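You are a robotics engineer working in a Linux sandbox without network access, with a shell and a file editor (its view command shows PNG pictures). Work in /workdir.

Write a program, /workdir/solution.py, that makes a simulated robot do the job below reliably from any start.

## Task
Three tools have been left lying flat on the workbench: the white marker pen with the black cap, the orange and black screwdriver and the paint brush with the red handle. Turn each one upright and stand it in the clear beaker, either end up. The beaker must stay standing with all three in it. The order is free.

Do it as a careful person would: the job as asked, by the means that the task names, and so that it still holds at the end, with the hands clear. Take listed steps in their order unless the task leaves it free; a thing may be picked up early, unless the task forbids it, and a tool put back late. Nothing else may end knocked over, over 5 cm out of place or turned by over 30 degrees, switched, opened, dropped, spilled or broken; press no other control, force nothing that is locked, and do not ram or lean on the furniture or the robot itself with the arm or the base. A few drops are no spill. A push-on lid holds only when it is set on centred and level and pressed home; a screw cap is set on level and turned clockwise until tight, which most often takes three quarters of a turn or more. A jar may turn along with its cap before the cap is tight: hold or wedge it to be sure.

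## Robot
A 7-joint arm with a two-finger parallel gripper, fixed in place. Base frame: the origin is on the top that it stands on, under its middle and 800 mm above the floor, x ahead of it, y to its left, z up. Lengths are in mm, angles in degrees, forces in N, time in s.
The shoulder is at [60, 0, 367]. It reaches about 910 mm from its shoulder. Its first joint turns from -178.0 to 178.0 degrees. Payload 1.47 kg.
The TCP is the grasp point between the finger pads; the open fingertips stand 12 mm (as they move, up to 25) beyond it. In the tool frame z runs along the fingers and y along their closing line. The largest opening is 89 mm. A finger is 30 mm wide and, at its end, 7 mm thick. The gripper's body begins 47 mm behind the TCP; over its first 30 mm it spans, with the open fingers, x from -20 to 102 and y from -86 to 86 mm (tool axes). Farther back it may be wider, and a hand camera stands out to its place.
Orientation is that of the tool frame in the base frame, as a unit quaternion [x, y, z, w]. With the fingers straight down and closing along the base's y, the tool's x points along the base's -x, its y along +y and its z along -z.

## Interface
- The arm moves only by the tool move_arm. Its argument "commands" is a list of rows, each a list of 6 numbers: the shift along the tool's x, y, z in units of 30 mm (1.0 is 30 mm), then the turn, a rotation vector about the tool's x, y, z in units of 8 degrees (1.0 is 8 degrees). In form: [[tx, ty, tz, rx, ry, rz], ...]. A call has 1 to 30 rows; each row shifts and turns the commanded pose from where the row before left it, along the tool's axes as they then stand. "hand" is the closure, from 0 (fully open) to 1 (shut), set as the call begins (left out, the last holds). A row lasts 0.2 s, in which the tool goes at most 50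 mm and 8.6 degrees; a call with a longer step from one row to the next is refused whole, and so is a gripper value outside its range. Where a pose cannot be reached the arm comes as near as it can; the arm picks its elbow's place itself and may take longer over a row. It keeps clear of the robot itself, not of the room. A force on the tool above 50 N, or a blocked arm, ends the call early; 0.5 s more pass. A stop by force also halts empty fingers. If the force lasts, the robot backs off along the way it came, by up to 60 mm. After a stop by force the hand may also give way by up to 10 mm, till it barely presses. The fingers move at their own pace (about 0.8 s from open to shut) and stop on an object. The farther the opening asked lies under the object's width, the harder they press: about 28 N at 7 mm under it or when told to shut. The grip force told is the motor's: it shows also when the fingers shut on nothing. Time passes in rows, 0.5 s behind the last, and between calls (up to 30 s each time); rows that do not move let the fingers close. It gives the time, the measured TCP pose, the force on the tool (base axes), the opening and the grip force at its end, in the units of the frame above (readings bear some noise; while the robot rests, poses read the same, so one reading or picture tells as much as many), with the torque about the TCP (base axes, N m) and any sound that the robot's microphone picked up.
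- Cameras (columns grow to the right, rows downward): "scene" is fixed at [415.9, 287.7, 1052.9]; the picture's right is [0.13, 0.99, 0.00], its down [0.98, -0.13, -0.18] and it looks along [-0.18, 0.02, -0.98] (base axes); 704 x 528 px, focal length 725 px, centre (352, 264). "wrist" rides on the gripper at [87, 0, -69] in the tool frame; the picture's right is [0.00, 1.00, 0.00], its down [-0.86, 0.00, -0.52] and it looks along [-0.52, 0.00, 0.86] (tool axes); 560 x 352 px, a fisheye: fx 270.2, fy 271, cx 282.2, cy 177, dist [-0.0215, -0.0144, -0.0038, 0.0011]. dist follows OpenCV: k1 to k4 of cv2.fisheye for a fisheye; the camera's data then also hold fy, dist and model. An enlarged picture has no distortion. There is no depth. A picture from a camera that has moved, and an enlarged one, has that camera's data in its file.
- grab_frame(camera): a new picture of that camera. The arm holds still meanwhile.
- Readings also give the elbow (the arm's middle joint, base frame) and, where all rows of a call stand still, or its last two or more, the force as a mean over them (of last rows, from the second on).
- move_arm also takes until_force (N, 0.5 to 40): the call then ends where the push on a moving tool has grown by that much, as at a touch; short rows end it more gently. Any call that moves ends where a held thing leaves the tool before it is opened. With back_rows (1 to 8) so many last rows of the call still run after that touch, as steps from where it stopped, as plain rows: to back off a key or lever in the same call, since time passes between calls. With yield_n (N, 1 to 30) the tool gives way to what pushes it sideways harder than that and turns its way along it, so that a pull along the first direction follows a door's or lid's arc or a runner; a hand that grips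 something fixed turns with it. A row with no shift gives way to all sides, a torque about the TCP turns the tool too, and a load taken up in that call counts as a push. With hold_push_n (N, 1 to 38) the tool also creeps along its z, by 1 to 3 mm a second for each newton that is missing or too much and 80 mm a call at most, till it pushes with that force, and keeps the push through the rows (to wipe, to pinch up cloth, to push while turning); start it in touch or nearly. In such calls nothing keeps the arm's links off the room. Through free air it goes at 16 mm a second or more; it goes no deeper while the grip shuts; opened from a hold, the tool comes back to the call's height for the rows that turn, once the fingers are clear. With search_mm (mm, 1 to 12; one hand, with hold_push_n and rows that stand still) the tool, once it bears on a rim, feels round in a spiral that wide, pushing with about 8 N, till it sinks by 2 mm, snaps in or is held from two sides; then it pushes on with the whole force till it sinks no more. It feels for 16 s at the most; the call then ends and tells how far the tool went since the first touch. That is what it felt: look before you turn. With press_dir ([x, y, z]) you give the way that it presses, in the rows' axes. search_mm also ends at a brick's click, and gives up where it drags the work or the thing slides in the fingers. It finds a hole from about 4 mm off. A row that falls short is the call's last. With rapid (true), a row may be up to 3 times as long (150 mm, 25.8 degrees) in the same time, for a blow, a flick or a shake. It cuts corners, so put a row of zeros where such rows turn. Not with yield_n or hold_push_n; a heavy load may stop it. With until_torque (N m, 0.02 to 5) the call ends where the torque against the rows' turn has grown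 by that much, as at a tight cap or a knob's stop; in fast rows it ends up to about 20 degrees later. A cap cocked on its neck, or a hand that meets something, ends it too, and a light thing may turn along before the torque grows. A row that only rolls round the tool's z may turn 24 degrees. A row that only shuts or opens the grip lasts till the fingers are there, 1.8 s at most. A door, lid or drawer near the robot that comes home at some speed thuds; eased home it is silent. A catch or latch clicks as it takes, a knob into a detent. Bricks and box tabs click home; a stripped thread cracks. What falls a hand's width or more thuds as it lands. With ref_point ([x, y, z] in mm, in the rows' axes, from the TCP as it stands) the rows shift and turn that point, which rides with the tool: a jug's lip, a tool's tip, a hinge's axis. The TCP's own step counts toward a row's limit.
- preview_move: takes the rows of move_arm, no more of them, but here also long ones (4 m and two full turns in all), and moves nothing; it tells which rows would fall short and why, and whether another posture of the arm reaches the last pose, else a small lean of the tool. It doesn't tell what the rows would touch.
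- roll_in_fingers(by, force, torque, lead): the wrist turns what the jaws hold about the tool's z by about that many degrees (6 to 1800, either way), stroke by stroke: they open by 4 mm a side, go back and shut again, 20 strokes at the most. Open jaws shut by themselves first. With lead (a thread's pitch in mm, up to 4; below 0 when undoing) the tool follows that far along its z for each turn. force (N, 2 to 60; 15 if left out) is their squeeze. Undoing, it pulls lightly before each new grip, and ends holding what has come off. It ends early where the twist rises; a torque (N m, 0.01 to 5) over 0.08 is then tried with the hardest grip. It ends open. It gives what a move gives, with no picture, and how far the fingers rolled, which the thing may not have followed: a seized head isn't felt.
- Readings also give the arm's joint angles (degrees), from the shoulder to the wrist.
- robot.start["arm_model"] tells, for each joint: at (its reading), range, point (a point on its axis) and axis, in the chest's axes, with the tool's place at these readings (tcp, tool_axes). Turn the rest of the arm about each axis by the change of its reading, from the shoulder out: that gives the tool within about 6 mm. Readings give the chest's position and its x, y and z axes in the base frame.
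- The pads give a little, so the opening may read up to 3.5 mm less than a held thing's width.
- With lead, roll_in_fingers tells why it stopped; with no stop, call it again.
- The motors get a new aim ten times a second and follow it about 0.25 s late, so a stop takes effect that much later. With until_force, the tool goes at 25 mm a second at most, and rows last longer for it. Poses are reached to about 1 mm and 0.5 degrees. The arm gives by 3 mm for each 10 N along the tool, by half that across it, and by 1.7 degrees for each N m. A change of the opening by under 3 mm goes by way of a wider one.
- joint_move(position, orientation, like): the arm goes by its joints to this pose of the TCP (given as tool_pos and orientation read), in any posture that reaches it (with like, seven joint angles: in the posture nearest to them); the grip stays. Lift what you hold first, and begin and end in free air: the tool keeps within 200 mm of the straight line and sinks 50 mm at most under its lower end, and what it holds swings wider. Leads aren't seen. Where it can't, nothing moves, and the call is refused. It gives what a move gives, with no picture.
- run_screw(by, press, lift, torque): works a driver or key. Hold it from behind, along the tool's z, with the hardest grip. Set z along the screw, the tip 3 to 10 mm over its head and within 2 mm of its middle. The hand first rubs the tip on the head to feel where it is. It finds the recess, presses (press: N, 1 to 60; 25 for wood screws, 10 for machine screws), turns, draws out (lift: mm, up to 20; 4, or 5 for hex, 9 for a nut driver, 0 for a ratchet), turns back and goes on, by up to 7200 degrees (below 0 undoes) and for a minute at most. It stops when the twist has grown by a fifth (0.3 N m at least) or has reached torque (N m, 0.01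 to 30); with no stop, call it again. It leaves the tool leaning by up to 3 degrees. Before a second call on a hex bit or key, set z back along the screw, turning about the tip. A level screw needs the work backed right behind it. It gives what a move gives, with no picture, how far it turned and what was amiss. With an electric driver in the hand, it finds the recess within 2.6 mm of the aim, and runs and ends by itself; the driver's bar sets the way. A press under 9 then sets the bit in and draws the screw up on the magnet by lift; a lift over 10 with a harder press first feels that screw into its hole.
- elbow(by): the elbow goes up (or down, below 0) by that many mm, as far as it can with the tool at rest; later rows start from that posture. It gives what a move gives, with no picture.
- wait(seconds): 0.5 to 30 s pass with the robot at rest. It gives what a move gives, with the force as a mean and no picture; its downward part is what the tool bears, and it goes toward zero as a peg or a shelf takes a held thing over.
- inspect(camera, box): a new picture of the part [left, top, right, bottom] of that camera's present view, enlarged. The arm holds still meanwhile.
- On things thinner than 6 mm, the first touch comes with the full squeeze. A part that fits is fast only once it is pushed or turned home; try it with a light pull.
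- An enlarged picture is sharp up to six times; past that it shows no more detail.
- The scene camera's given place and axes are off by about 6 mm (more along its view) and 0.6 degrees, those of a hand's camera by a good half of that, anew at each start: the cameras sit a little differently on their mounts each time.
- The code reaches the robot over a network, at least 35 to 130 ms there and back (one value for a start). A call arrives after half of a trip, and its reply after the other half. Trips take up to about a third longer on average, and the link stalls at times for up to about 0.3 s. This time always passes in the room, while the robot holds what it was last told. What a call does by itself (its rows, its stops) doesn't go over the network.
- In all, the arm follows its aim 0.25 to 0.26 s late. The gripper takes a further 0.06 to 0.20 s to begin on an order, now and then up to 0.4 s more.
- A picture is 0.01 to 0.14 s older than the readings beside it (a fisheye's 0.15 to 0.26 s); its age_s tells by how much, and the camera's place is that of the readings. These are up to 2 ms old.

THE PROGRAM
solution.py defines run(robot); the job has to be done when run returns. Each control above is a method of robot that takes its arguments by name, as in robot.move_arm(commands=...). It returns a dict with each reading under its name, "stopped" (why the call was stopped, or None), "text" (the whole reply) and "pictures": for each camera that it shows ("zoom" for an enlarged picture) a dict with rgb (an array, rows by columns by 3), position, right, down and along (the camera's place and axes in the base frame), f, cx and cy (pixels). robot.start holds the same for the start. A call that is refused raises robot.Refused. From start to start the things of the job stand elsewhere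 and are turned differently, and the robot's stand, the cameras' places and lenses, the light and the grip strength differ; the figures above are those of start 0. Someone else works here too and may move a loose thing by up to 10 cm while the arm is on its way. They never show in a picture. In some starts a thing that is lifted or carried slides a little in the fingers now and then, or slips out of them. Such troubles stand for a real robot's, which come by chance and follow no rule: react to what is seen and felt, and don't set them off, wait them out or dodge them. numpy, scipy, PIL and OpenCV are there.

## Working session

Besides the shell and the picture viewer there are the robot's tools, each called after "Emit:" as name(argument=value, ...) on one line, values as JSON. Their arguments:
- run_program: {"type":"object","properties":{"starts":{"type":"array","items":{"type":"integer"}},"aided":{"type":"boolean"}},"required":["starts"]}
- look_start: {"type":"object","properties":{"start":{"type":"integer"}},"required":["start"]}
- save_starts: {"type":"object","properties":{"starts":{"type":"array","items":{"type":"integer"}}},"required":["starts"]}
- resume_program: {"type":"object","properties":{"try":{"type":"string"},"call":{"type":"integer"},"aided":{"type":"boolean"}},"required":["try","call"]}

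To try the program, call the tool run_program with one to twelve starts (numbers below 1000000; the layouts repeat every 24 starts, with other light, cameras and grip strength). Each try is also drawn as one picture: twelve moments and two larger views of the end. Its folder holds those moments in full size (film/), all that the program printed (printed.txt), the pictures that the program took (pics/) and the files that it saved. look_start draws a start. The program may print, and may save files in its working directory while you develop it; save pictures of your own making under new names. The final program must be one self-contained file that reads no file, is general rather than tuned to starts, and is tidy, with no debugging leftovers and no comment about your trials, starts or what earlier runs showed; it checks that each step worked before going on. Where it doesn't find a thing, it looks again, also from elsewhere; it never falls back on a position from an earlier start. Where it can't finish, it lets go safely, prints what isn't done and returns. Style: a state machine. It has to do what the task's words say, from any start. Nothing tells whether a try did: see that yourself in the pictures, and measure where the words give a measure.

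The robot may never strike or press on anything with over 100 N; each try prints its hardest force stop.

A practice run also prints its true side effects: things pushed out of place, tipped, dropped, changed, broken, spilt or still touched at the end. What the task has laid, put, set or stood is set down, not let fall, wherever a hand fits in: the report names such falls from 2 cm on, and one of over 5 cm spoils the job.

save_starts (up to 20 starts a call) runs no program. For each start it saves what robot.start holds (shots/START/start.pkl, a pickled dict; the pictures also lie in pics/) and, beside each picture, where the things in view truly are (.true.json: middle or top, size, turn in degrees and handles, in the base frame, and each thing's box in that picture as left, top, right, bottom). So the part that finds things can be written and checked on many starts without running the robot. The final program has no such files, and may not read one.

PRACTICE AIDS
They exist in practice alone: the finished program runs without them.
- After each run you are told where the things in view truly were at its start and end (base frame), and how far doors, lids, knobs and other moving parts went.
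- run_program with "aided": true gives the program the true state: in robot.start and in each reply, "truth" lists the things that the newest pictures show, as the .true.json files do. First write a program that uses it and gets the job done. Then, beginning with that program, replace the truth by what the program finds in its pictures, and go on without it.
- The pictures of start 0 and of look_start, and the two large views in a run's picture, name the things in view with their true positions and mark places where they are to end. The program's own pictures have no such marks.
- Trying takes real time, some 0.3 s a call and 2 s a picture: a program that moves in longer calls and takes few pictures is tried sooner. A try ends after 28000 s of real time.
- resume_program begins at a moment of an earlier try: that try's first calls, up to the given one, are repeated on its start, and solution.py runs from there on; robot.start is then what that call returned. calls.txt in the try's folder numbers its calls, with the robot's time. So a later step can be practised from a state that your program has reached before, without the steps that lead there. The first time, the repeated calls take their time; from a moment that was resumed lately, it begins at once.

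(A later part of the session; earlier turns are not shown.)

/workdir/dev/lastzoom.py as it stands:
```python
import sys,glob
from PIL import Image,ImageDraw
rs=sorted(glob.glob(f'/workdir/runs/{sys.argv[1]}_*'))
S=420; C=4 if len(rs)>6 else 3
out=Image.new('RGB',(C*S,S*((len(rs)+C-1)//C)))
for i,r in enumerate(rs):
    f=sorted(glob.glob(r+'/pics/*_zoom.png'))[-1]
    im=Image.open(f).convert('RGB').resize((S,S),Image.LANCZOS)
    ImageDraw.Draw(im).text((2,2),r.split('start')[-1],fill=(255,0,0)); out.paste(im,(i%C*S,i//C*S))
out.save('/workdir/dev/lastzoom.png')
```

Emit:
run_program(starts=[300000,300001,300002,300003,300004,300005,300006,300007,300008,300009,300010,300011], aided=false)

```text
start 300000: the program ran to its end; ended at 325 s after 193 calls; force stops 0; side effects: none; picture: runs/037_start300000/film.png
truly, at the start (base frame, mm): marker pen middle [459.0, 375.0, 8.0], turned -135.0 degrees; lab beaker middle [295.0, 404.0, 48.0], turned 62.0 degrees; cross screwdriver middle [187.0, 233.0, 15.0], turned -83.0 degrees; grease brush middle [459.0, 531.0, 8.0], turned -42.0 degrees; housing lid middle [495.0, 212.0, 56.0], turned -132.0 degrees; clip jaw middle [355.0, 86.0, 13.0], turned to -0.0 degrees (shut 0.0, open 20.0); mounting clip middle [361.0, 99.0, 10.0], turned -115.0 degrees; clip jaw middle [432.0, 93.0, 13.0], turned to -0.0 degrees (shut 0.0, open 20.0); mounting clip middle [445.0, 92.0, 10.0], turned 175.0 degrees; housing lid middle [576.0, 138.0, 56.0], turned -140.0 degrees; spacer middle [343.0, 11.0, 8.0], turned -95.0 degrees; module housing middle [499.0, 216.0, 26.0], turned -132.0 degrees; mounting clip middle [421.0, 18.0, 10.0], turned -60.0 degrees; clip jaw middle [428.0, 6.0, 13.0], turned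 to -0.0 degrees (shut 0.0, open 20.0); spacer middle [258.0, -25.0, 8.0], turned -135.0 degrees; module housing middle [580.0, 141.0, 26.0], turned -140.0 degrees
truly, at the end (base frame, mm): marker pen middle [296.0, 427.0, 79.0], turned -172.0 degrees; lab beaker middle [294.0, 404.0, 48.0], turned 63.0 degrees; cross screwdriver middle [285.0, 407.0, 105.0], turned -16.0 degrees; grease brush middle [307.0, 393.0, 114.0], turned 133.0 degrees; marker cap middle [305.0, 422.0, 27.0], turned -172.0 degrees
truly, parts that move: clip jaw turns from 0 (shut) to 20 (open) degrees: -0 at the start, -0 to -0 on the way, -0 at the end; clip jaw turns from 0 (shut) to 20 (open) degrees: -0 at the start, -0 to -0 on the way, -0 at the end; clip jaw turns from 0 (shut) to 20 (open) degrees: -0 at the start, -0 to -0 on the way, -0 at the end; parts scale tare button slides from 0 (shut) to 2 (open) mm: -0 at the start, -0 to -0 on the way, -0 at the end; clip jaw turns from 0 (shut) to 20 (open) degrees: -0 at the start, -0 to -0 on the way, -0 at the end

start 300001: the program ran to its end; ended at 264 s after 164 calls; force stops 0; side effects: none; picture: runs/037_start300001/film.png
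truly, at the start (base frame, mm): marker pen middle [494.0, 411.0, 8.0], turned -135.0 degrees; lab beaker middle [378.0, 334.0, 48.0], turned 74.0 degrees; cross screwdriver middle [242.0, 260.0, 15.0], turned 140.0 degrees; grease brush middle [529.0, 594.0, 8.0], turned -73.0 degrees; clip jaw middle [463.0, 41.0, 13.0], turned to -0.0 degrees (shut 0.0, open 20.0); clip jaw middle [467.0, 129.0, 13.0], turned to -0.0 degrees (shut 0.0, open 20.0); mounting clip middle [456.0, 53.0, 10.0], turned -60.0 degrees; clip jaw middle [390.0, 122.0, 13.0], turned to -0.0 degrees (shut 0.0, open 20.0); mounting clip middle [481.0, 127.0, 10.0], turned 175.0 degrees; housing lid middle [611.0, 173.0, 56.0], turned -140.0 degrees; spacer middle [378.0, 46.0, 8.0], turned -95.0 degrees; housing lid middle [530.0, 247.0, 56.0], turned -132.0 degrees; mounting clip middle [396.0, 134.0, 10.0], turned -115.0 degrees; spacer tray middle [559.0, -7.0, 7.0], turned -131.0 degrees; spacer middle [576.0, -22.0, 13.0], turned -15.0 degrees; spacer middle [546.0, -57.0, 13.0], turned 25.0 degrees
truly, at the end (base frame, mm): marker pen middle [400.0, 341.0, 79.0], turned -49.0 degrees; lab beaker middle [379.0, 333.0, 48.0], turned 73.0 degrees; cross screwdriver middle [385.0, 326.0, 105.0], turned 119.0 degrees; grease brush middle [372.0, 336.0, 114.0], turned -43.0 degrees
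truly, parts that move: clip jaw turns from 0 (shut) to 20 (open) degrees: -0 at the start, -0 to -0 on the way, -0 at the end; clip jaw turns from 0 (shut) to 20 (open) degrees: -0 at the start, -0 to -0 on the way, -0 at the end; clip jaw turns from 0 (shut) to 20 (open) degrees: -0 at the start, -0 to -0 on the way, -0 at the end; parts scale tare button slides from 0 (shut) to 2 (open) mm: -0 at the start, -0 to -0 on the way, -0 at the end; clip jaw turns from 0 (shut) to 20 (open) degrees: -0 at the start, -0 to -0 on the way, -0 at the end
The marker pen has slipped out of the fingers.

start 300002: the program ran to its end; ended at 307 s after 181 calls; force stops 0; side effects: none; picture: runs/037_start300002/film.png
truly, at the start (base frame, mm): marker pen middle [423.0, 340.0, 8.0], turned -135.0 degrees; lab beaker middle [274.0, 141.0, 48.0], turned 66.0 degrees; cross screwdriver middle [210.0, 286.0, 15.0], turned 35.0 degrees; grease brush middle [559.0, 524.0, 8.0], turned 80.0 degrees
truly, at the end (base frame, mm): marker pen middle [290.0, 126.0, 79.0], turned -139.0 degrees; lab beaker middle [275.0, 140.0, 48.0], turned 66.0 degrees; cross screwdriver middle [269.0, 135.0, 105.0], turned 48.0 degrees; grease brush middle [277.0, 159.0, 114.0], turned -108.0 degrees
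truly, parts that move: clip jaw turns from 0 (shut) to 20 (open) degrees: -0 at the start, -0 to -0 on the way, -0 at the end; clip jaw turns from 0 (shut) to 20 (open) degrees: -0 at the start, -0 to -0 on the way, -0 at the end; clip jaw turns from 0 (shut) to 20 (open) degrees: -0 at the start, -0 to -0 on the way, -0 at the end; parts scale tare button slides from 0 (shut) to 2 (open) mm: -0 at the start, -0 to -0 on the way, -0 at the end; clip jaw turns from 0 (shut) to 20 (open) degrees: -0 at the start, -0 to -0 on the way, -0 at the end

start 300003: the program ran to its end; ended at 314 s after 170 calls; force stops 0; side effects: none; picture: runs/037_start300003/film.png
truly, at the start (base frame, mm): marker pen middle [494.0, 411.0, 8.0], turned -135.0 degrees; lab beaker middle [375.0, 500.0, 48.0], turned -146.0 degrees; cross screwdriver middle [185.0, 274.0, 15.0], turned 15.0 degrees; grease brush middle [505.0, 503.0, 8.0], turned -45.0 degrees; clip jaw middle [390.0, 122.0, 13.0], turned to -0.0 degrees (shut 0.0, open 20.0); mounting clip middle [396.0, 134.0, 10.0], turned -115.0 degrees; housing lid middle [530.0, 247.0, 56.0], turned -132.0 degrees; clip jaw middle [467.0, 129.0, 13.0], turned to -0.0 degrees (shut 0.0, open 20.0); spacer middle [378.0, 46.0, 8.0], turned -95.0 degrees; mounting clip middle [481.0, 127.0, 10.0], turned 175.0 degrees; mounting clip middle [456.0, 53.0, 10.0], turned -60.0 degrees; clip jaw middle [463.0, 41.0, 13.0], turned to -0.0 degrees (shut 0.0, open 20.0); module housing middle [534.0, 251.0, 26.0], turned -132.0 degrees; housing lid middle [611.0, 173.0, 56.0], turned -140.0 degrees; spacer middle [293.0, 11.0, 8.0], turned -135.0 degrees; module housing middle [615.0, 177.0, 26.0], turned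 -140.0 degrees
truly, at the end (base frame, mm): marker pen middle [387.0, 517.0, 79.0], turned 163.0 degrees; lab beaker middle [376.0, 500.0, 48.0], turned -145.0 degrees; cross screwdriver middle [367.0, 509.0, 105.0], turned -47.0 degrees; grease brush middle [391.0, 493.0, 110.0], turned 15.0 degrees
truly, parts that move: clip jaw turns from 0 (shut) to 20 (open) degrees: -0 at the start, -0 to -0 on the way, -0 at the end; clip jaw turns from 0 (shut) to 20 (open) degrees: -0 at the start, -0 to -0 on the way, -0 at the end; clip jaw turns from 0 (shut) to 20 (open) degrees: -0 at the start, -0 to -0 on the way, -0 at the end; parts scale tare button slides from 0 (shut) to 2 (open) mm: -0 at the start, -0 to -0 on the way, -0 at the end; clip jaw turns from 0 (shut) to 20 (open) degrees: -0 at the start, -0 to -0 on the way, -0 at the end

start 300004: the program ran to its end; ended at 240 s after 142 calls; force stops 0; side effects: none; picture: runs/037_start300004/film.png
truly, at the start (base frame, mm): marker pen middle [340.0, -424.0, 8.0], turned 135.0 degrees; lab beaker middle [199.0, -324.0, 48.0], turned 74.0 degrees; cross screwdriver middle [152.0, -169.0, 15.0], turned 30.0 degrees; grease brush middle [508.0, -441.0, 8.0], turned -143.0 degrees; housing lid middle [176.0, -459.0, 56.0], turned 138.0 degrees; marker cap middle [304.0, -462.0, 8.0], turned 135.0 degrees; module housing middle [180.0, -463.0, 26.0], turned 138.0 degrees; test card middle [297.0, -573.0, 0.0], turned 139.0 degrees; housing lid middle [103.0, -540.0, 56.0], turned 130.0 degrees; parts scale tare button middle [411.0, -636.0, 19.0], slid to -0.0 (shut 0.0, open 2.0); mounting clip middle [64.0, -325.0, 10.0], turned 155.0 degrees
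truly, at the end (base frame, mm): marker pen middle [202.0, -302.0, 79.0], turned 171.0 degrees; lab beaker middle [197.0, -324.0, 48.0], turned 74.0 degrees; cross screwdriver middle [186.0, -318.0, 106.0], turned -20.0 degrees; grease brush middle [210.0, -311.0, 109.0], turned 69.0 degrees
truly, parts that move: parts scale tare button slides from 0 (shut) to 2 (open) mm: -0 at the start, -0 to -0 on the way, -0 at the end; clip jaw turns from 0 (shut) to 20 (open) degrees: -0 at the start, -0 to -0 on the way, -0 at the end; clip jaw turns from 0 (shut) to 20 (open) degrees: -0 at the start, -0 to -0 on the way, -0 at the end; clip jaw turns from 0 (shut) to 20 (open) degrees: -0 at the start, -0 to -0 on the way, -0 at the end; clip jaw turns from 0 (shut) to 20 (open) degrees: -0 at the start, -0 to -0 on the way, -0 at the end

start 300005: the program ran to its end; ended at 317 s after 191 calls; force stops 0; side effects: none; picture: runs/037_start300005/film.png
truly, at the start (base frame, mm): marker pen middle [459.0, 375.0, 8.0], turned -135.0 degrees; lab beaker middle [235.0, 363.0, 48.0], turned 66.0 degrees; cross screwdriver middle [247.0, 247.0, 15.0], turned -135.0 degrees; grease brush middle [511.0, 578.0, 8.0], turned -34.0 degrees
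truly, at the end (base frame, mm): marker pen middle [227.0, 383.0, 79.0], turned -143.0 degrees; lab beaker middle [236.0, 363.0, 48.0], turned 66.0 degrees; cross screwdriver middle [223.0, 362.0, 106.0], turned 23.0 degrees; grease brush middle [231.0, 345.0, 110.0], turned -145.0 degrees; housing lid middle [495.0, 212.0, 56.0], turned -132.0 degrees; clip jaw middle [432.0, 93.0, 13.0], turned to -0.0 degrees (shut 0.0, open 20.0); housing lid middle [576.0, 138.0, 56.0], turned -140.0 degrees; clip jaw middle [355.0, 86.0, 13.0], turned to -0.0 degrees (shut 0.0, open 20.0); mounting clip middle [445.0, 92.0, 10.0], turned 175.0 degrees; clip jaw middle [428.0, 6.0, 13.0], turned to -0.0 degrees (shut 0.0, open 20.0); mounting clip middle [361.0, 99.0, 10.0], turned -115.0 degrees; mounting clip middle [421.0, 18.0, 10.0], turned -60.0 degrees; spacer middle [343.0, 11.0, 8.0], turned -95.0 degrees; module housing middle [499.0, 216.0, 26.0], turned -132.0 degrees; module housing middle [580.0, 141.0, 26.0], turned -140.0 degrees; spacer tray middle [523.0, -42.0, 7.0], turned -131.0 degrees
truly, parts that move: clip jaw turns from 0 (shut) to 20 (open) degrees: -0 at the start, -0 to -0 on the way, -0 at the end; clip jaw turns from 0 (shut) to 20 (open) degrees: -0 at the start, -0 to -0 on the way, -0 at the end; clip jaw turns from 0 (shut) to 20 (open) degrees: -0 at the start, -0 to -0 on the way, -0 at the end; parts scale tare button slides from 0 (shut) to 2 (open) mm: -0 at the start, -0 to -0 on the way, -0 at the end; clip jaw turns from 0 (shut) to 20 (open) degrees: -0 at the start, -0 to -0 on the way, -0 at the end

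start 300006: the program ran to its end; ended at 365 s after 225 calls; force stops 0; side effects: none; picture: runs/037_start300006/film.png
truly, at the start (base frame, mm): marker pen middle [459.0, 376.0, 8.0], turned -135.0 degrees; lab beaker middle [357.0, 444.0, 48.0], turned -20.0 degrees; cross screwdriver middle [231.0, 302.0, 15.0], turned -160.0 degrees; grease brush middle [535.0, 518.0, 8.0], turned -142.0 degrees
truly, at the end (base frame, mm): marker pen middle [340.0, 431.0, 79.0], turned 138.0 degrees; lab beaker middle [356.0, 445.0, 48.0], turned -20.0 degrees; cross screwdriver middle [348.0, 451.0, 105.0], turned -48.0 degrees; grease brush middle [359.0, 427.0, 109.0], turned -118.0 degrees; housing lid middle [495.0, 212.0, 56.0], turned -132.0 degrees; clip jaw middle [432.0, 93.0, 13.0], turned to -0.0 degrees (shut 0.0, open 20.0); housing lid middle [576.0, 138.0, 56.0], turned -140.0 degrees; clip jaw middle [355.0, 87.0, 13.0], turned to -0.0 degrees (shut 0.0, open 20.0); mounting clip middle [445.0, 92.0, 10.0], turned 175.0 degrees; mounting clip middle [361.0, 99.0, 10.0], turned -115.0 degrees; clip jaw middle [428.0, 6.0, 13.0], turned to -0.0 degrees (shut 0.0, open 20.0); mounting clip middle [421.0, 18.0, 10.0], turned -60.0 degrees; spacer middle [343.0, 11.0, 8.0], turned -95.0 degrees; module housing middle [498.0, 216.0, 26.0], turned -132.0 degrees; module housing middle [580.0, 142.0, 26.0], turned -140.0 degrees; spacer tray middle [523.0, -42.0, 7.0], turned -131.0 degrees
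truly, parts that move: parts scale tare button slides from 0 (shut) to 2 (open) mm: -0 at the start, -0 to -0 on the way, -0 at the end; clip jaw turns from 0 (shut) to 20 (open) degrees: -0 at the start, -0 to -0 on the way, -0 at the end; clip jaw turns from 0 (shut) to 20 (open) degrees: -0 at the start, -0 to -0 on the way, -0 at the end; clip jaw turns from 0 (shut) to 20 (open) degrees: -0 at the start, -0 to -0 on the way, -0 at the end; clip jaw turns from 0 (shut) to 20 (open) degrees: -0 at the start, -0 to -0 on the way, -0 at the end
The step 'approach' has failed: it found no way there; nothing moved

start 300007: the program ran to its end; ended at 327 s after 193 calls; force stops 0; side effects: none; picture: runs/037_start300007/film.png
truly, at the start (base frame, mm): marker pen middle [494.0, 411.0, 8.0], turned -135.0 degrees; lab beaker middle [391.0, 305.0, 48.0], turned -156.0 degrees; cross screwdriver middle [222.0, 290.0, 15.0], turned -126.0 degrees; grease brush middle [546.0, 618.0, 8.0], turned 70.0 degrees; mounting clip middle [396.0, 134.0, 10.0], turned -115.0 degrees; clip jaw middle [390.0, 122.0, 13.0], turned to -0.0 degrees (shut 0.0, open 20.0); housing lid middle [530.0, 247.0, 56.0], turned -132.0 degrees
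truly, at the end (base frame, mm): marker pen middle [377.0, 287.0, 79.0], turned -17.0 degrees; lab beaker middle [391.0, 305.0, 48.0], turned -156.0 degrees; cross screwdriver middle [398.0, 297.0, 105.0], turned 125.0 degrees; grease brush middle [385.0, 321.0, 114.0], turned -77.0 degrees
truly, parts that move: clip jaw turns from 0 (shut) to 20 (open) degrees: -0 at the start, -0 to -0 on the way, -0 at the end; clip jaw turns from 0 (shut) to 20 (open) degrees: -0 at the start, -0 to -0 on the way, -0 at the end; clip jaw turns from 0 (shut) to 20 (open) degrees: -0 at the start, -0 to -0 on the way, -0 at the end; clip jaw turns from 0 (shut) to 20 (open) degrees: -0 at the start, -0 to -0 on the way, -0 at the end; parts scale tare button slides from 0 (shut) to 2 (open) mm: -0 at the start, -0 to -0 on the way, -0 at the end

start 300008: the program ran to its end; ended at 260 s after 165 calls; force stops 0; side effects: none; picture: runs/037_start300008/film.png
truly, at the start (base frame, mm): marker pen middle [540.0, -59.0, 8.0], turned 180.0 degrees; lab beaker middle [405.0, -40.0, 48.0], turned 36.0 degrees; cross screwdriver middle [230.0, 40.0, 15.0], turned -86.0 degrees; grease brush middle [633.0, -35.0, 8.0], turned 83.0 degrees; housing lid middle [449.0, -200.0, 56.0], turned -177.0 degrees; housing lid middle [454.0, -310.0, 56.0], turned 175.0 degrees; module housing middle [455.0, -200.0, 26.0], turned -177.0 degrees; marker cap middle [541.0, -112.0, 8.0], turned -180.0 degrees; clip jaw middle [321.0, -240.0, 13.0], turned to -0.0 degrees (shut 0.0, open 20.0); module housing middle [460.0, -310.0, 26.0], turned 175.0 degrees; mounting clip middle [330.0, -250.0, 10.0], turned 130.0 degrees; mounting clip middle [275.0, -185.0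, 10.0], turned -160.0 degrees; clip jaw middle [262.0, -190.0, 13.0], turned to -0.0 degrees (shut 0.0, open 20.0); test card middle [615.0, -195.0, 0.0], turned -176.0 degrees
truly, at the end (base frame, mm): marker pen middle [385.0, -44.0, 79.0], turned 117.0 degrees; lab beaker middle [405.0, -40.0, 48.0], turned 36.0 degrees; cross screwdriver middle [402.0, -30.0, 105.0], turned -63.0 degrees; grease brush middle [421.0, -47.0, 114.0], turned 142.0 degrees; housing lid middle [449.0, -200.0, 56.0], turned -177.0 degrees; housing lid middle [454.0, -310.0, 56.0], turned 175.0 degrees; clip jaw middle [321.0, -240.0, 13.0], turned to -0.0 degrees (shut 0.0, open 20.0); mounting clip middle [330.0, -250.0, 10.0], turned 130.0 degrees; clip jaw middle [262.0, -190.0, 13.0], turned to -0.0 degrees (shut 0.0, open 20.0); module housing middle [455.0, -200.0, 26.0], turned -177.0 degrees; mounting clip middle [275.0, -185.0, 10.0], turned -160.0 degrees; clip jaw middle [256.0, -298.0, 13.0], turned to -0.0 degrees (shut 0.0, open 20.0); mounting clip middle [260.0, -285.0, 10.0], turned -105.0 degrees; module housing middle [460.0, -310.0, 26.0], turned 175.0 degrees; spacer middle [200.0, -235.0, 8.0], turned -140.0 degrees; spacer middle [337.0, -420.0, 13.0], turned -100.0 degrees
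truly, parts that move: clip jaw turns from 0 (shut) to 20 (open) degrees: -0 at the start, -0 to -0 on the way, -0 at the end; clip jaw turns from 0 (shut) to 20 (open) degrees: -0 at the start, -0 to -0 on the way, -0 at the end; clip jaw turns from 0 (shut) to 20 (open) degrees: -0 at the start, -0 to -0 on the way, -0 at the end; parts scale tare button slides from 0 (shut) to 2 (open) mm: -0 at the start, -0 to -0 on the way, -0 at the end; clip jaw turns from 0 (shut) to 20 (open) degrees: -0 at the start, -0 to -0 on the way, -0 at the end

start 300009: the program ran to its end; ended at 357 s after 224 calls; force stops 0; side effects: none; picture: runs/037_start300009/film.png
truly, at the start (base frame, mm): marker pen middle [494.0, 411.0, 8.0], turned -135.0 degrees; lab beaker middle [373.0, 414.0, 48.0], turned 146.0 degrees; cross screwdriver middle [276.0, 263.0, 15.0], turned -124.0 degrees; grease brush middle [460.0, 576.0, 8.0], turned -155.0 degrees; clip jaw middle [463.0, 41.0, 13.0], turned to -0.0 degrees (shut 0.0, open 20.0); mounting clip middle [456.0, 53.0, 10.0], turned -60.0 degrees; clip jaw middle [467.0, 129.0, 13.0], turned to -0.0 degrees (shut 0.0, open 20.0); spacer middle [378.0, 46.0, 8.0], turned -95.0 degrees; clip jaw middle [390.0, 122.0, 13.0], turned to -0.0 degrees (shut 0.0, open 20.0); mounting clip middle [481.0, 127.0, 10.0], turned 175.0 degrees; housing lid middle [611.0, 173.0, 56.0], turned -140.0 degrees; mounting clip middle [396.0, 134.0, 10.0], turned -115.0 degrees; spacer tray middle [559.0, -7.0, 7.0], turned -131.0 degrees; spacer middle [546.0, -57.0, 13.0], turned 25.0 degrees; spacer middle [576.0, -22.0, 13.0], turned -15.0 degrees; reject bin middle [431.0, -106.0, 33.0], turned -138.0 degrees
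truly, at the end (base frame, mm): marker pen middle [354.0, 402.0, 79.0], turned 137.0 degrees; lab beaker middle [372.0, 414.0, 48.0], turned 146.0 degrees; cross screwdriver middle [362.0, 422.0, 105.0], turned -42.0 degrees; grease brush middle [382.0, 399.0, 113.0], turned -101.0 degrees; housing lid middle [530.0, 247.0, 56.0], turned -132.0 degrees; clip jaw middle [390.0, 122.0, 13.0], turned to -0.0 degrees (shut 0.0, open 20.0); mounting clip middle [396.0, 134.0, 10.0], turned -115.0 degrees; clip jaw middle [467.0, 129.0, 13.0], turned to -0.0 degrees (shut 0.0, open 20.0); mounting clip middle [481.0, 127.0, 10.0], turned 175.0 degrees; spacer middle [378.0, 46.0, 8.0], turned -95.0 degrees; mounting clip middle [456.0, 53.0, 10.0], turned -60.0 degrees; clip jaw middle [463.0, 41.0, 13.0], turned to -0.0 degrees (shut 0.0, open 20.0); housing lid middle [611.0, 173.0, 56.0], turned -140.0 degrees; module housing middle [534.0, 251.0, 26.0], turned -132.0 degrees; spacer middle [293.0, 11.0, 8.0], turned -135.0 degrees; module housing middle [615.0, 177.0, 26.0], turned -140.0 degrees
truly, parts that move: clip jaw turns from 0 (shut) to 20 (open) degrees: -0 at the start, -0 to -0 on the way, -0 at the end; clip jaw turns from 0 (shut) to 20 (open) degrees: -0 at the start, -0 to -0 on the way, -0 at the end; clip jaw turns from 0 (shut) to 20 (open) degrees: -0 at the start, -0 to -0 on the way, -0 at the end; parts scale tare button slides from 0 (shut) to 2 (open) mm: -0 at the start, -0 to -0 on the way, -0 at the end; clip jaw turns from 0 (shut) to 20 (open) degrees: -0 at the start, -0 to -0 on the way, -0 at the end

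start 300010: the program ran to its end; ended at 371 s after 242 calls; force stops 0; side effects: none; picture: runs/037_start300010/film.png
truly, at the start (base frame, mm): marker pen middle [459.0, 376.0, 8.0], turned -135.0 degrees; lab beaker middle [333.0, 435.0, 48.0], turned -55.0 degrees; cross screwdriver middle [208.0, 199.0, 15.0], turned -58.0 degrees; grease brush middle [518.0, 525.0, 8.0], turned 158.0 degrees; clip jaw middle [428.0, 6.0, 13.0], turned to -0.0 degrees (shut 0.0, open 20.0); spacer middle [343.0, 11.0, 8.0], turned -95.0 degrees; clip jaw middle [355.0, 87.0, 13.0], turned to -0.0 degrees (shut 0.0, open 20.0); mounting clip middle [421.0, 18.0, 10.0], turned -60.0 degrees; clip jaw middle [432.0, 93.0, 13.0], turned to -0.0 degrees (shut 0.0, open 20.0); mounting clip middle [361.0, 99.0, 10.0], turned -115.0 degrees; mounting clip middle [445.0, 92.0, 10.0], turned 175.0 degrees; reject bin middle [396.0, -141.0, 33.0], turned -138.0 degrees; spacer middle [258.0, -25.0, 8.0], turned -135.0 degrees; housing lid middle [495.0, 212.0, 56.0], turned -132.0 degrees; housing lid middle [576.0, 138.0, 56.0], turned -140.0 degrees; spacer middle [510.0, -92.0, 13.0], turned 25.0 degrees
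truly, at the end (base frame, mm): marker pen middle [319.0, 417.0, 79.0], turned 164.0 degrees; lab beaker middle [332.0, 435.0, 48.0], turned -55.0 degrees; cross screwdriver middle [325.0, 439.0, 105.0], turned -26.0 degrees; grease brush middle [332.0, 417.0, 109.0], turned -124.0 degrees; housing lid middle [495.0, 212.0, 56.0], turned -132.0 degrees; clip jaw middle [432.0, 93.0, 13.0], turned to -0.0 degrees (shut 0.0, open 20.0); housing lid middle [576.0, 138.0, 56.0], turned -140.0 degrees; clip jaw middle [355.0, 87.0, 13.0], turned to -0.0 degrees (shut 0.0, open 20.0); clip jaw middle [428.0, 6.0, 13.0], turned to -0.0 degrees (shut 0.0, open 20.0); mounting clip middle [445.0, 92.0, 10.0], turned 175.0 degrees; mounting clip middle [421.0, 18.0, 10.0], turned -60.0 degrees; mounting clip middle [361.0, 99.0, 10.0], turned -115.0 degrees; spacer middle [343.0, 11.0, 8.0], turned -95.0 degrees; module housing middle [498.0, 216.0, 26.0], turned -132.0 degrees; module housing middle [580.0, 142.0, 26.0], turned -140.0 degrees; spacer tray middle [523.0, -42.0, 7.0], turned -131.0 degrees
truly, parts that move: clip jaw turns from 0 (shut) to 20 (open) degrees: -0 at the start, -0 to -0 on the way, -0 at the end; clip jaw turns from 0 (shut) to 20 (open) degrees: -0 at the start, -0 to -0 on the way, -0 at the end; clip jaw turns from 0 (shut) to 20 (open) degrees: -0 at the start, -0 to -0 on the way, -0 at the end; parts scale tare button slides from 0 (shut) to 2 (open) mm: -0 at the start, -0 to -0 on the way, -0 at the end; clip jaw turns from 0 (shut) to 20 (open) degrees: -0 at the start, -0 to -0 on the way, -0 at the end
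The marker pen has slipped out of the fingers.
The paint brush has slipped out of the fingers.
The paint brush has slipped out of the fingers.

start 300011: the program ran to its end; ended at 290 s after 171 calls; force stops 0; side effects: none; picture: runs/037_start300011/film.png
truly, at the start (base frame, mm): marker pen middle [424.0, 340.0, 8.0], turned -135.0 degrees; lab beaker middle [280.0, 404.0, 48.0], turned 90.0 degrees; cross screwdriver middle [213.0, 274.0, 15.0], turned -70.0 degrees; grease brush middle [482.0, 496.0, 8.0], turned -35.0 degrees; housing lid middle [459.0, 176.0, 56.0], turned -132.0 degrees; housing lid middle [540.0, 103.0, 56.0], turned -140.0 degrees; clip jaw middle [396.0, 58.0, 13.0], turned to -0.0 degrees (shut 0.0, open 20.0); module housing middle [463.0, 180.0, 26.0], turned -132.0 degrees; clip jaw middle [319.0, 51.0, 13.0], turned to -0.0 degrees (shut 0.0, open 20.0); mounting clip middle [325.0, 64.0, 10.0], turned -115.0 degrees; mounting clip middle [410.0, 57.0, 10.0], turned 175.0 degrees; mounting clip middle [385.0, -18.0, 10.0], turned -60.0 degrees; clip jaw middle [392.0, -30.0, 13.0], turned to -0.0 degrees (shut 0.0, open 20.0); module housing middle [544.0, 106.0, 26.0], turned -140.0 degrees; spacer middle [308.0, -25.0, 8.0], turned -95.0 degrees; marker cap middle [462.0, 304.0, 8.0], turned -135.0 degrees
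truly, at the end (base frame, mm): marker pen middle [279.0, 427.0, 79.0], turned -159.0 degrees; lab beaker middle [282.0, 405.0, 48.0], turned 91.0 degrees; cross screwdriver middle [267.0, 409.0, 106.0], turned 16.0 degrees; grease brush middle [290.0, 421.0, 109.0], turned 88.0 degrees; housing lid middle [459.0, 176.0, 56.0], turned -132.0 degrees; housing lid middle [540.0, 103.0, 56.0], turned -140.0 degrees; clip jaw middle [396.0, 58.0, 13.0], turned to -0.0 degrees (shut 0.0, open 20.0); mounting clip middle [410.0, 57.0, 10.0], turned 175.0 degrees; clip jaw middle [392.0, -30.0, 13.0], turned to -0.0 degrees (shut 0.0, open 20.0); clip jaw middle [319.0, 51.0, 13.0], turned to -0.0 degrees (shut 0.0, open 20.0); mounting clip middle [385.0, -18.0, 10.0], turned -60.0 degrees; mounting clip middle [325.0, 64.0, 10.0], turned -115.0 degrees; module housing middle [463.0, 180.0, 26.0], turned -132.0 degrees; module housing middle [544.0, 106.0, 26.0], turned -140.0 degrees; spacer middle [308.0, -25.0, 8.0], turned -95.0 degrees; spacer middle [535.0, -58.0, 13.0], turned -55.0 degrees
truly, parts that move: clip jaw turns from 0 (shut) to 20 (open) degrees: -0 at the start, -0 to -0 on the way, -0 at the end; clip jaw turns from 0 (shut) to 20 (open) degrees: -0 at the start, -0 to -0 on the way, -0 at the end; clip jaw turns from 0 (shut) to 20 (open) degrees: -0 at the start, -0 to -0 on the way, -0 at the end; parts scale tare button slides from 0 (shut) to 2 (open) mm: -0 at the start, -0 to -0 on the way, -0 at the end; clip jaw turns from 0 (shut) to 20 (open) degrees: -0 at the start, -0 to -0 on the way, -0 at the end
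```

```bash
cd /workdir && python dev/lastzoom.py 037; cat runs/037_start300006/calls.txt | awk '{printf "%s:%s:%s ", $1,$2,$NF}' | grep -o ".\{200\}joint_move.\{120\}"; head -3 runs/037_start300006/calls.txt; grep -c joint_move runs/037_*/calls.txt
```

```text
06.6:move_arm 61:107.7:wait 62:107.8:inspect 63:110.0:move_arm 64:113.0:move_arm 65:114.2:move_arm 66:116.0:move_arm 67:117.2:move_arm 68:120.3:move_arm 69:120.4:grab_frame 70:124.6:move_arm 71:127.1:joint_move 72:128.2:wait 73:128.3:inspect 74:131.3:move_arm 75:132.4:wait 76:132.4:inspect 77:135.9:move_arm 78:137.0:wait 79:137.
6:253.5:move_arm 157:254.9:move_arm 158:257.1:move_arm 159:258.8:move_arm 160:260.0:move_arm 161:261.3:move_arm 162:262.5:move_arm 163:265.5:move_arm 164:265.6:grab_frame 165:269.7:move_arm 166:271.4:joint_move 167:272.5:wait 168:272.6:inspect 169:275.8:move_arm 170:276.8:wait 171:276.9:inspect 172:281.7:move_arm 173:282.8:wait 
e_arm 175:287.2:move_arm 176:287.3:grab_frame 177:291.1:move_arm 178:292.8:joint_move 179:293.9:wait 180:293.9:inspect 181:297.0:move_arm 182:298.1:wait 183:298.1:inspect 184:302.8:move_arm 185:304.6:joint_move 186:305.7:wait 187:305.8:inspect 188:306.9:move_arm 189:310.5:move_arm 190:311.5:wait 191:311.6:inspect 192:312.4:move_
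1 2.6 s joint_move
2 2.7 s grab_frame
3 16.4 s move_arm
runs/037_start300000/calls.txt:7
runs/037_start300001/calls.txt:5
runs/037_start300002/calls.txt:8
runs/037_start300003/calls.txt:4
runs/037_start300004/calls.txt:8
runs/037_start300005/calls.txt:6
runs/037_start300006/calls.txt:6
runs/037_start300007/calls.txt:7
runs/037_start300008/calls.txt:4
runs/037_start300009/calls.txt:7
runs/037_start300010/calls.txt:4
runs/037_start300011/calls.txt:9
```

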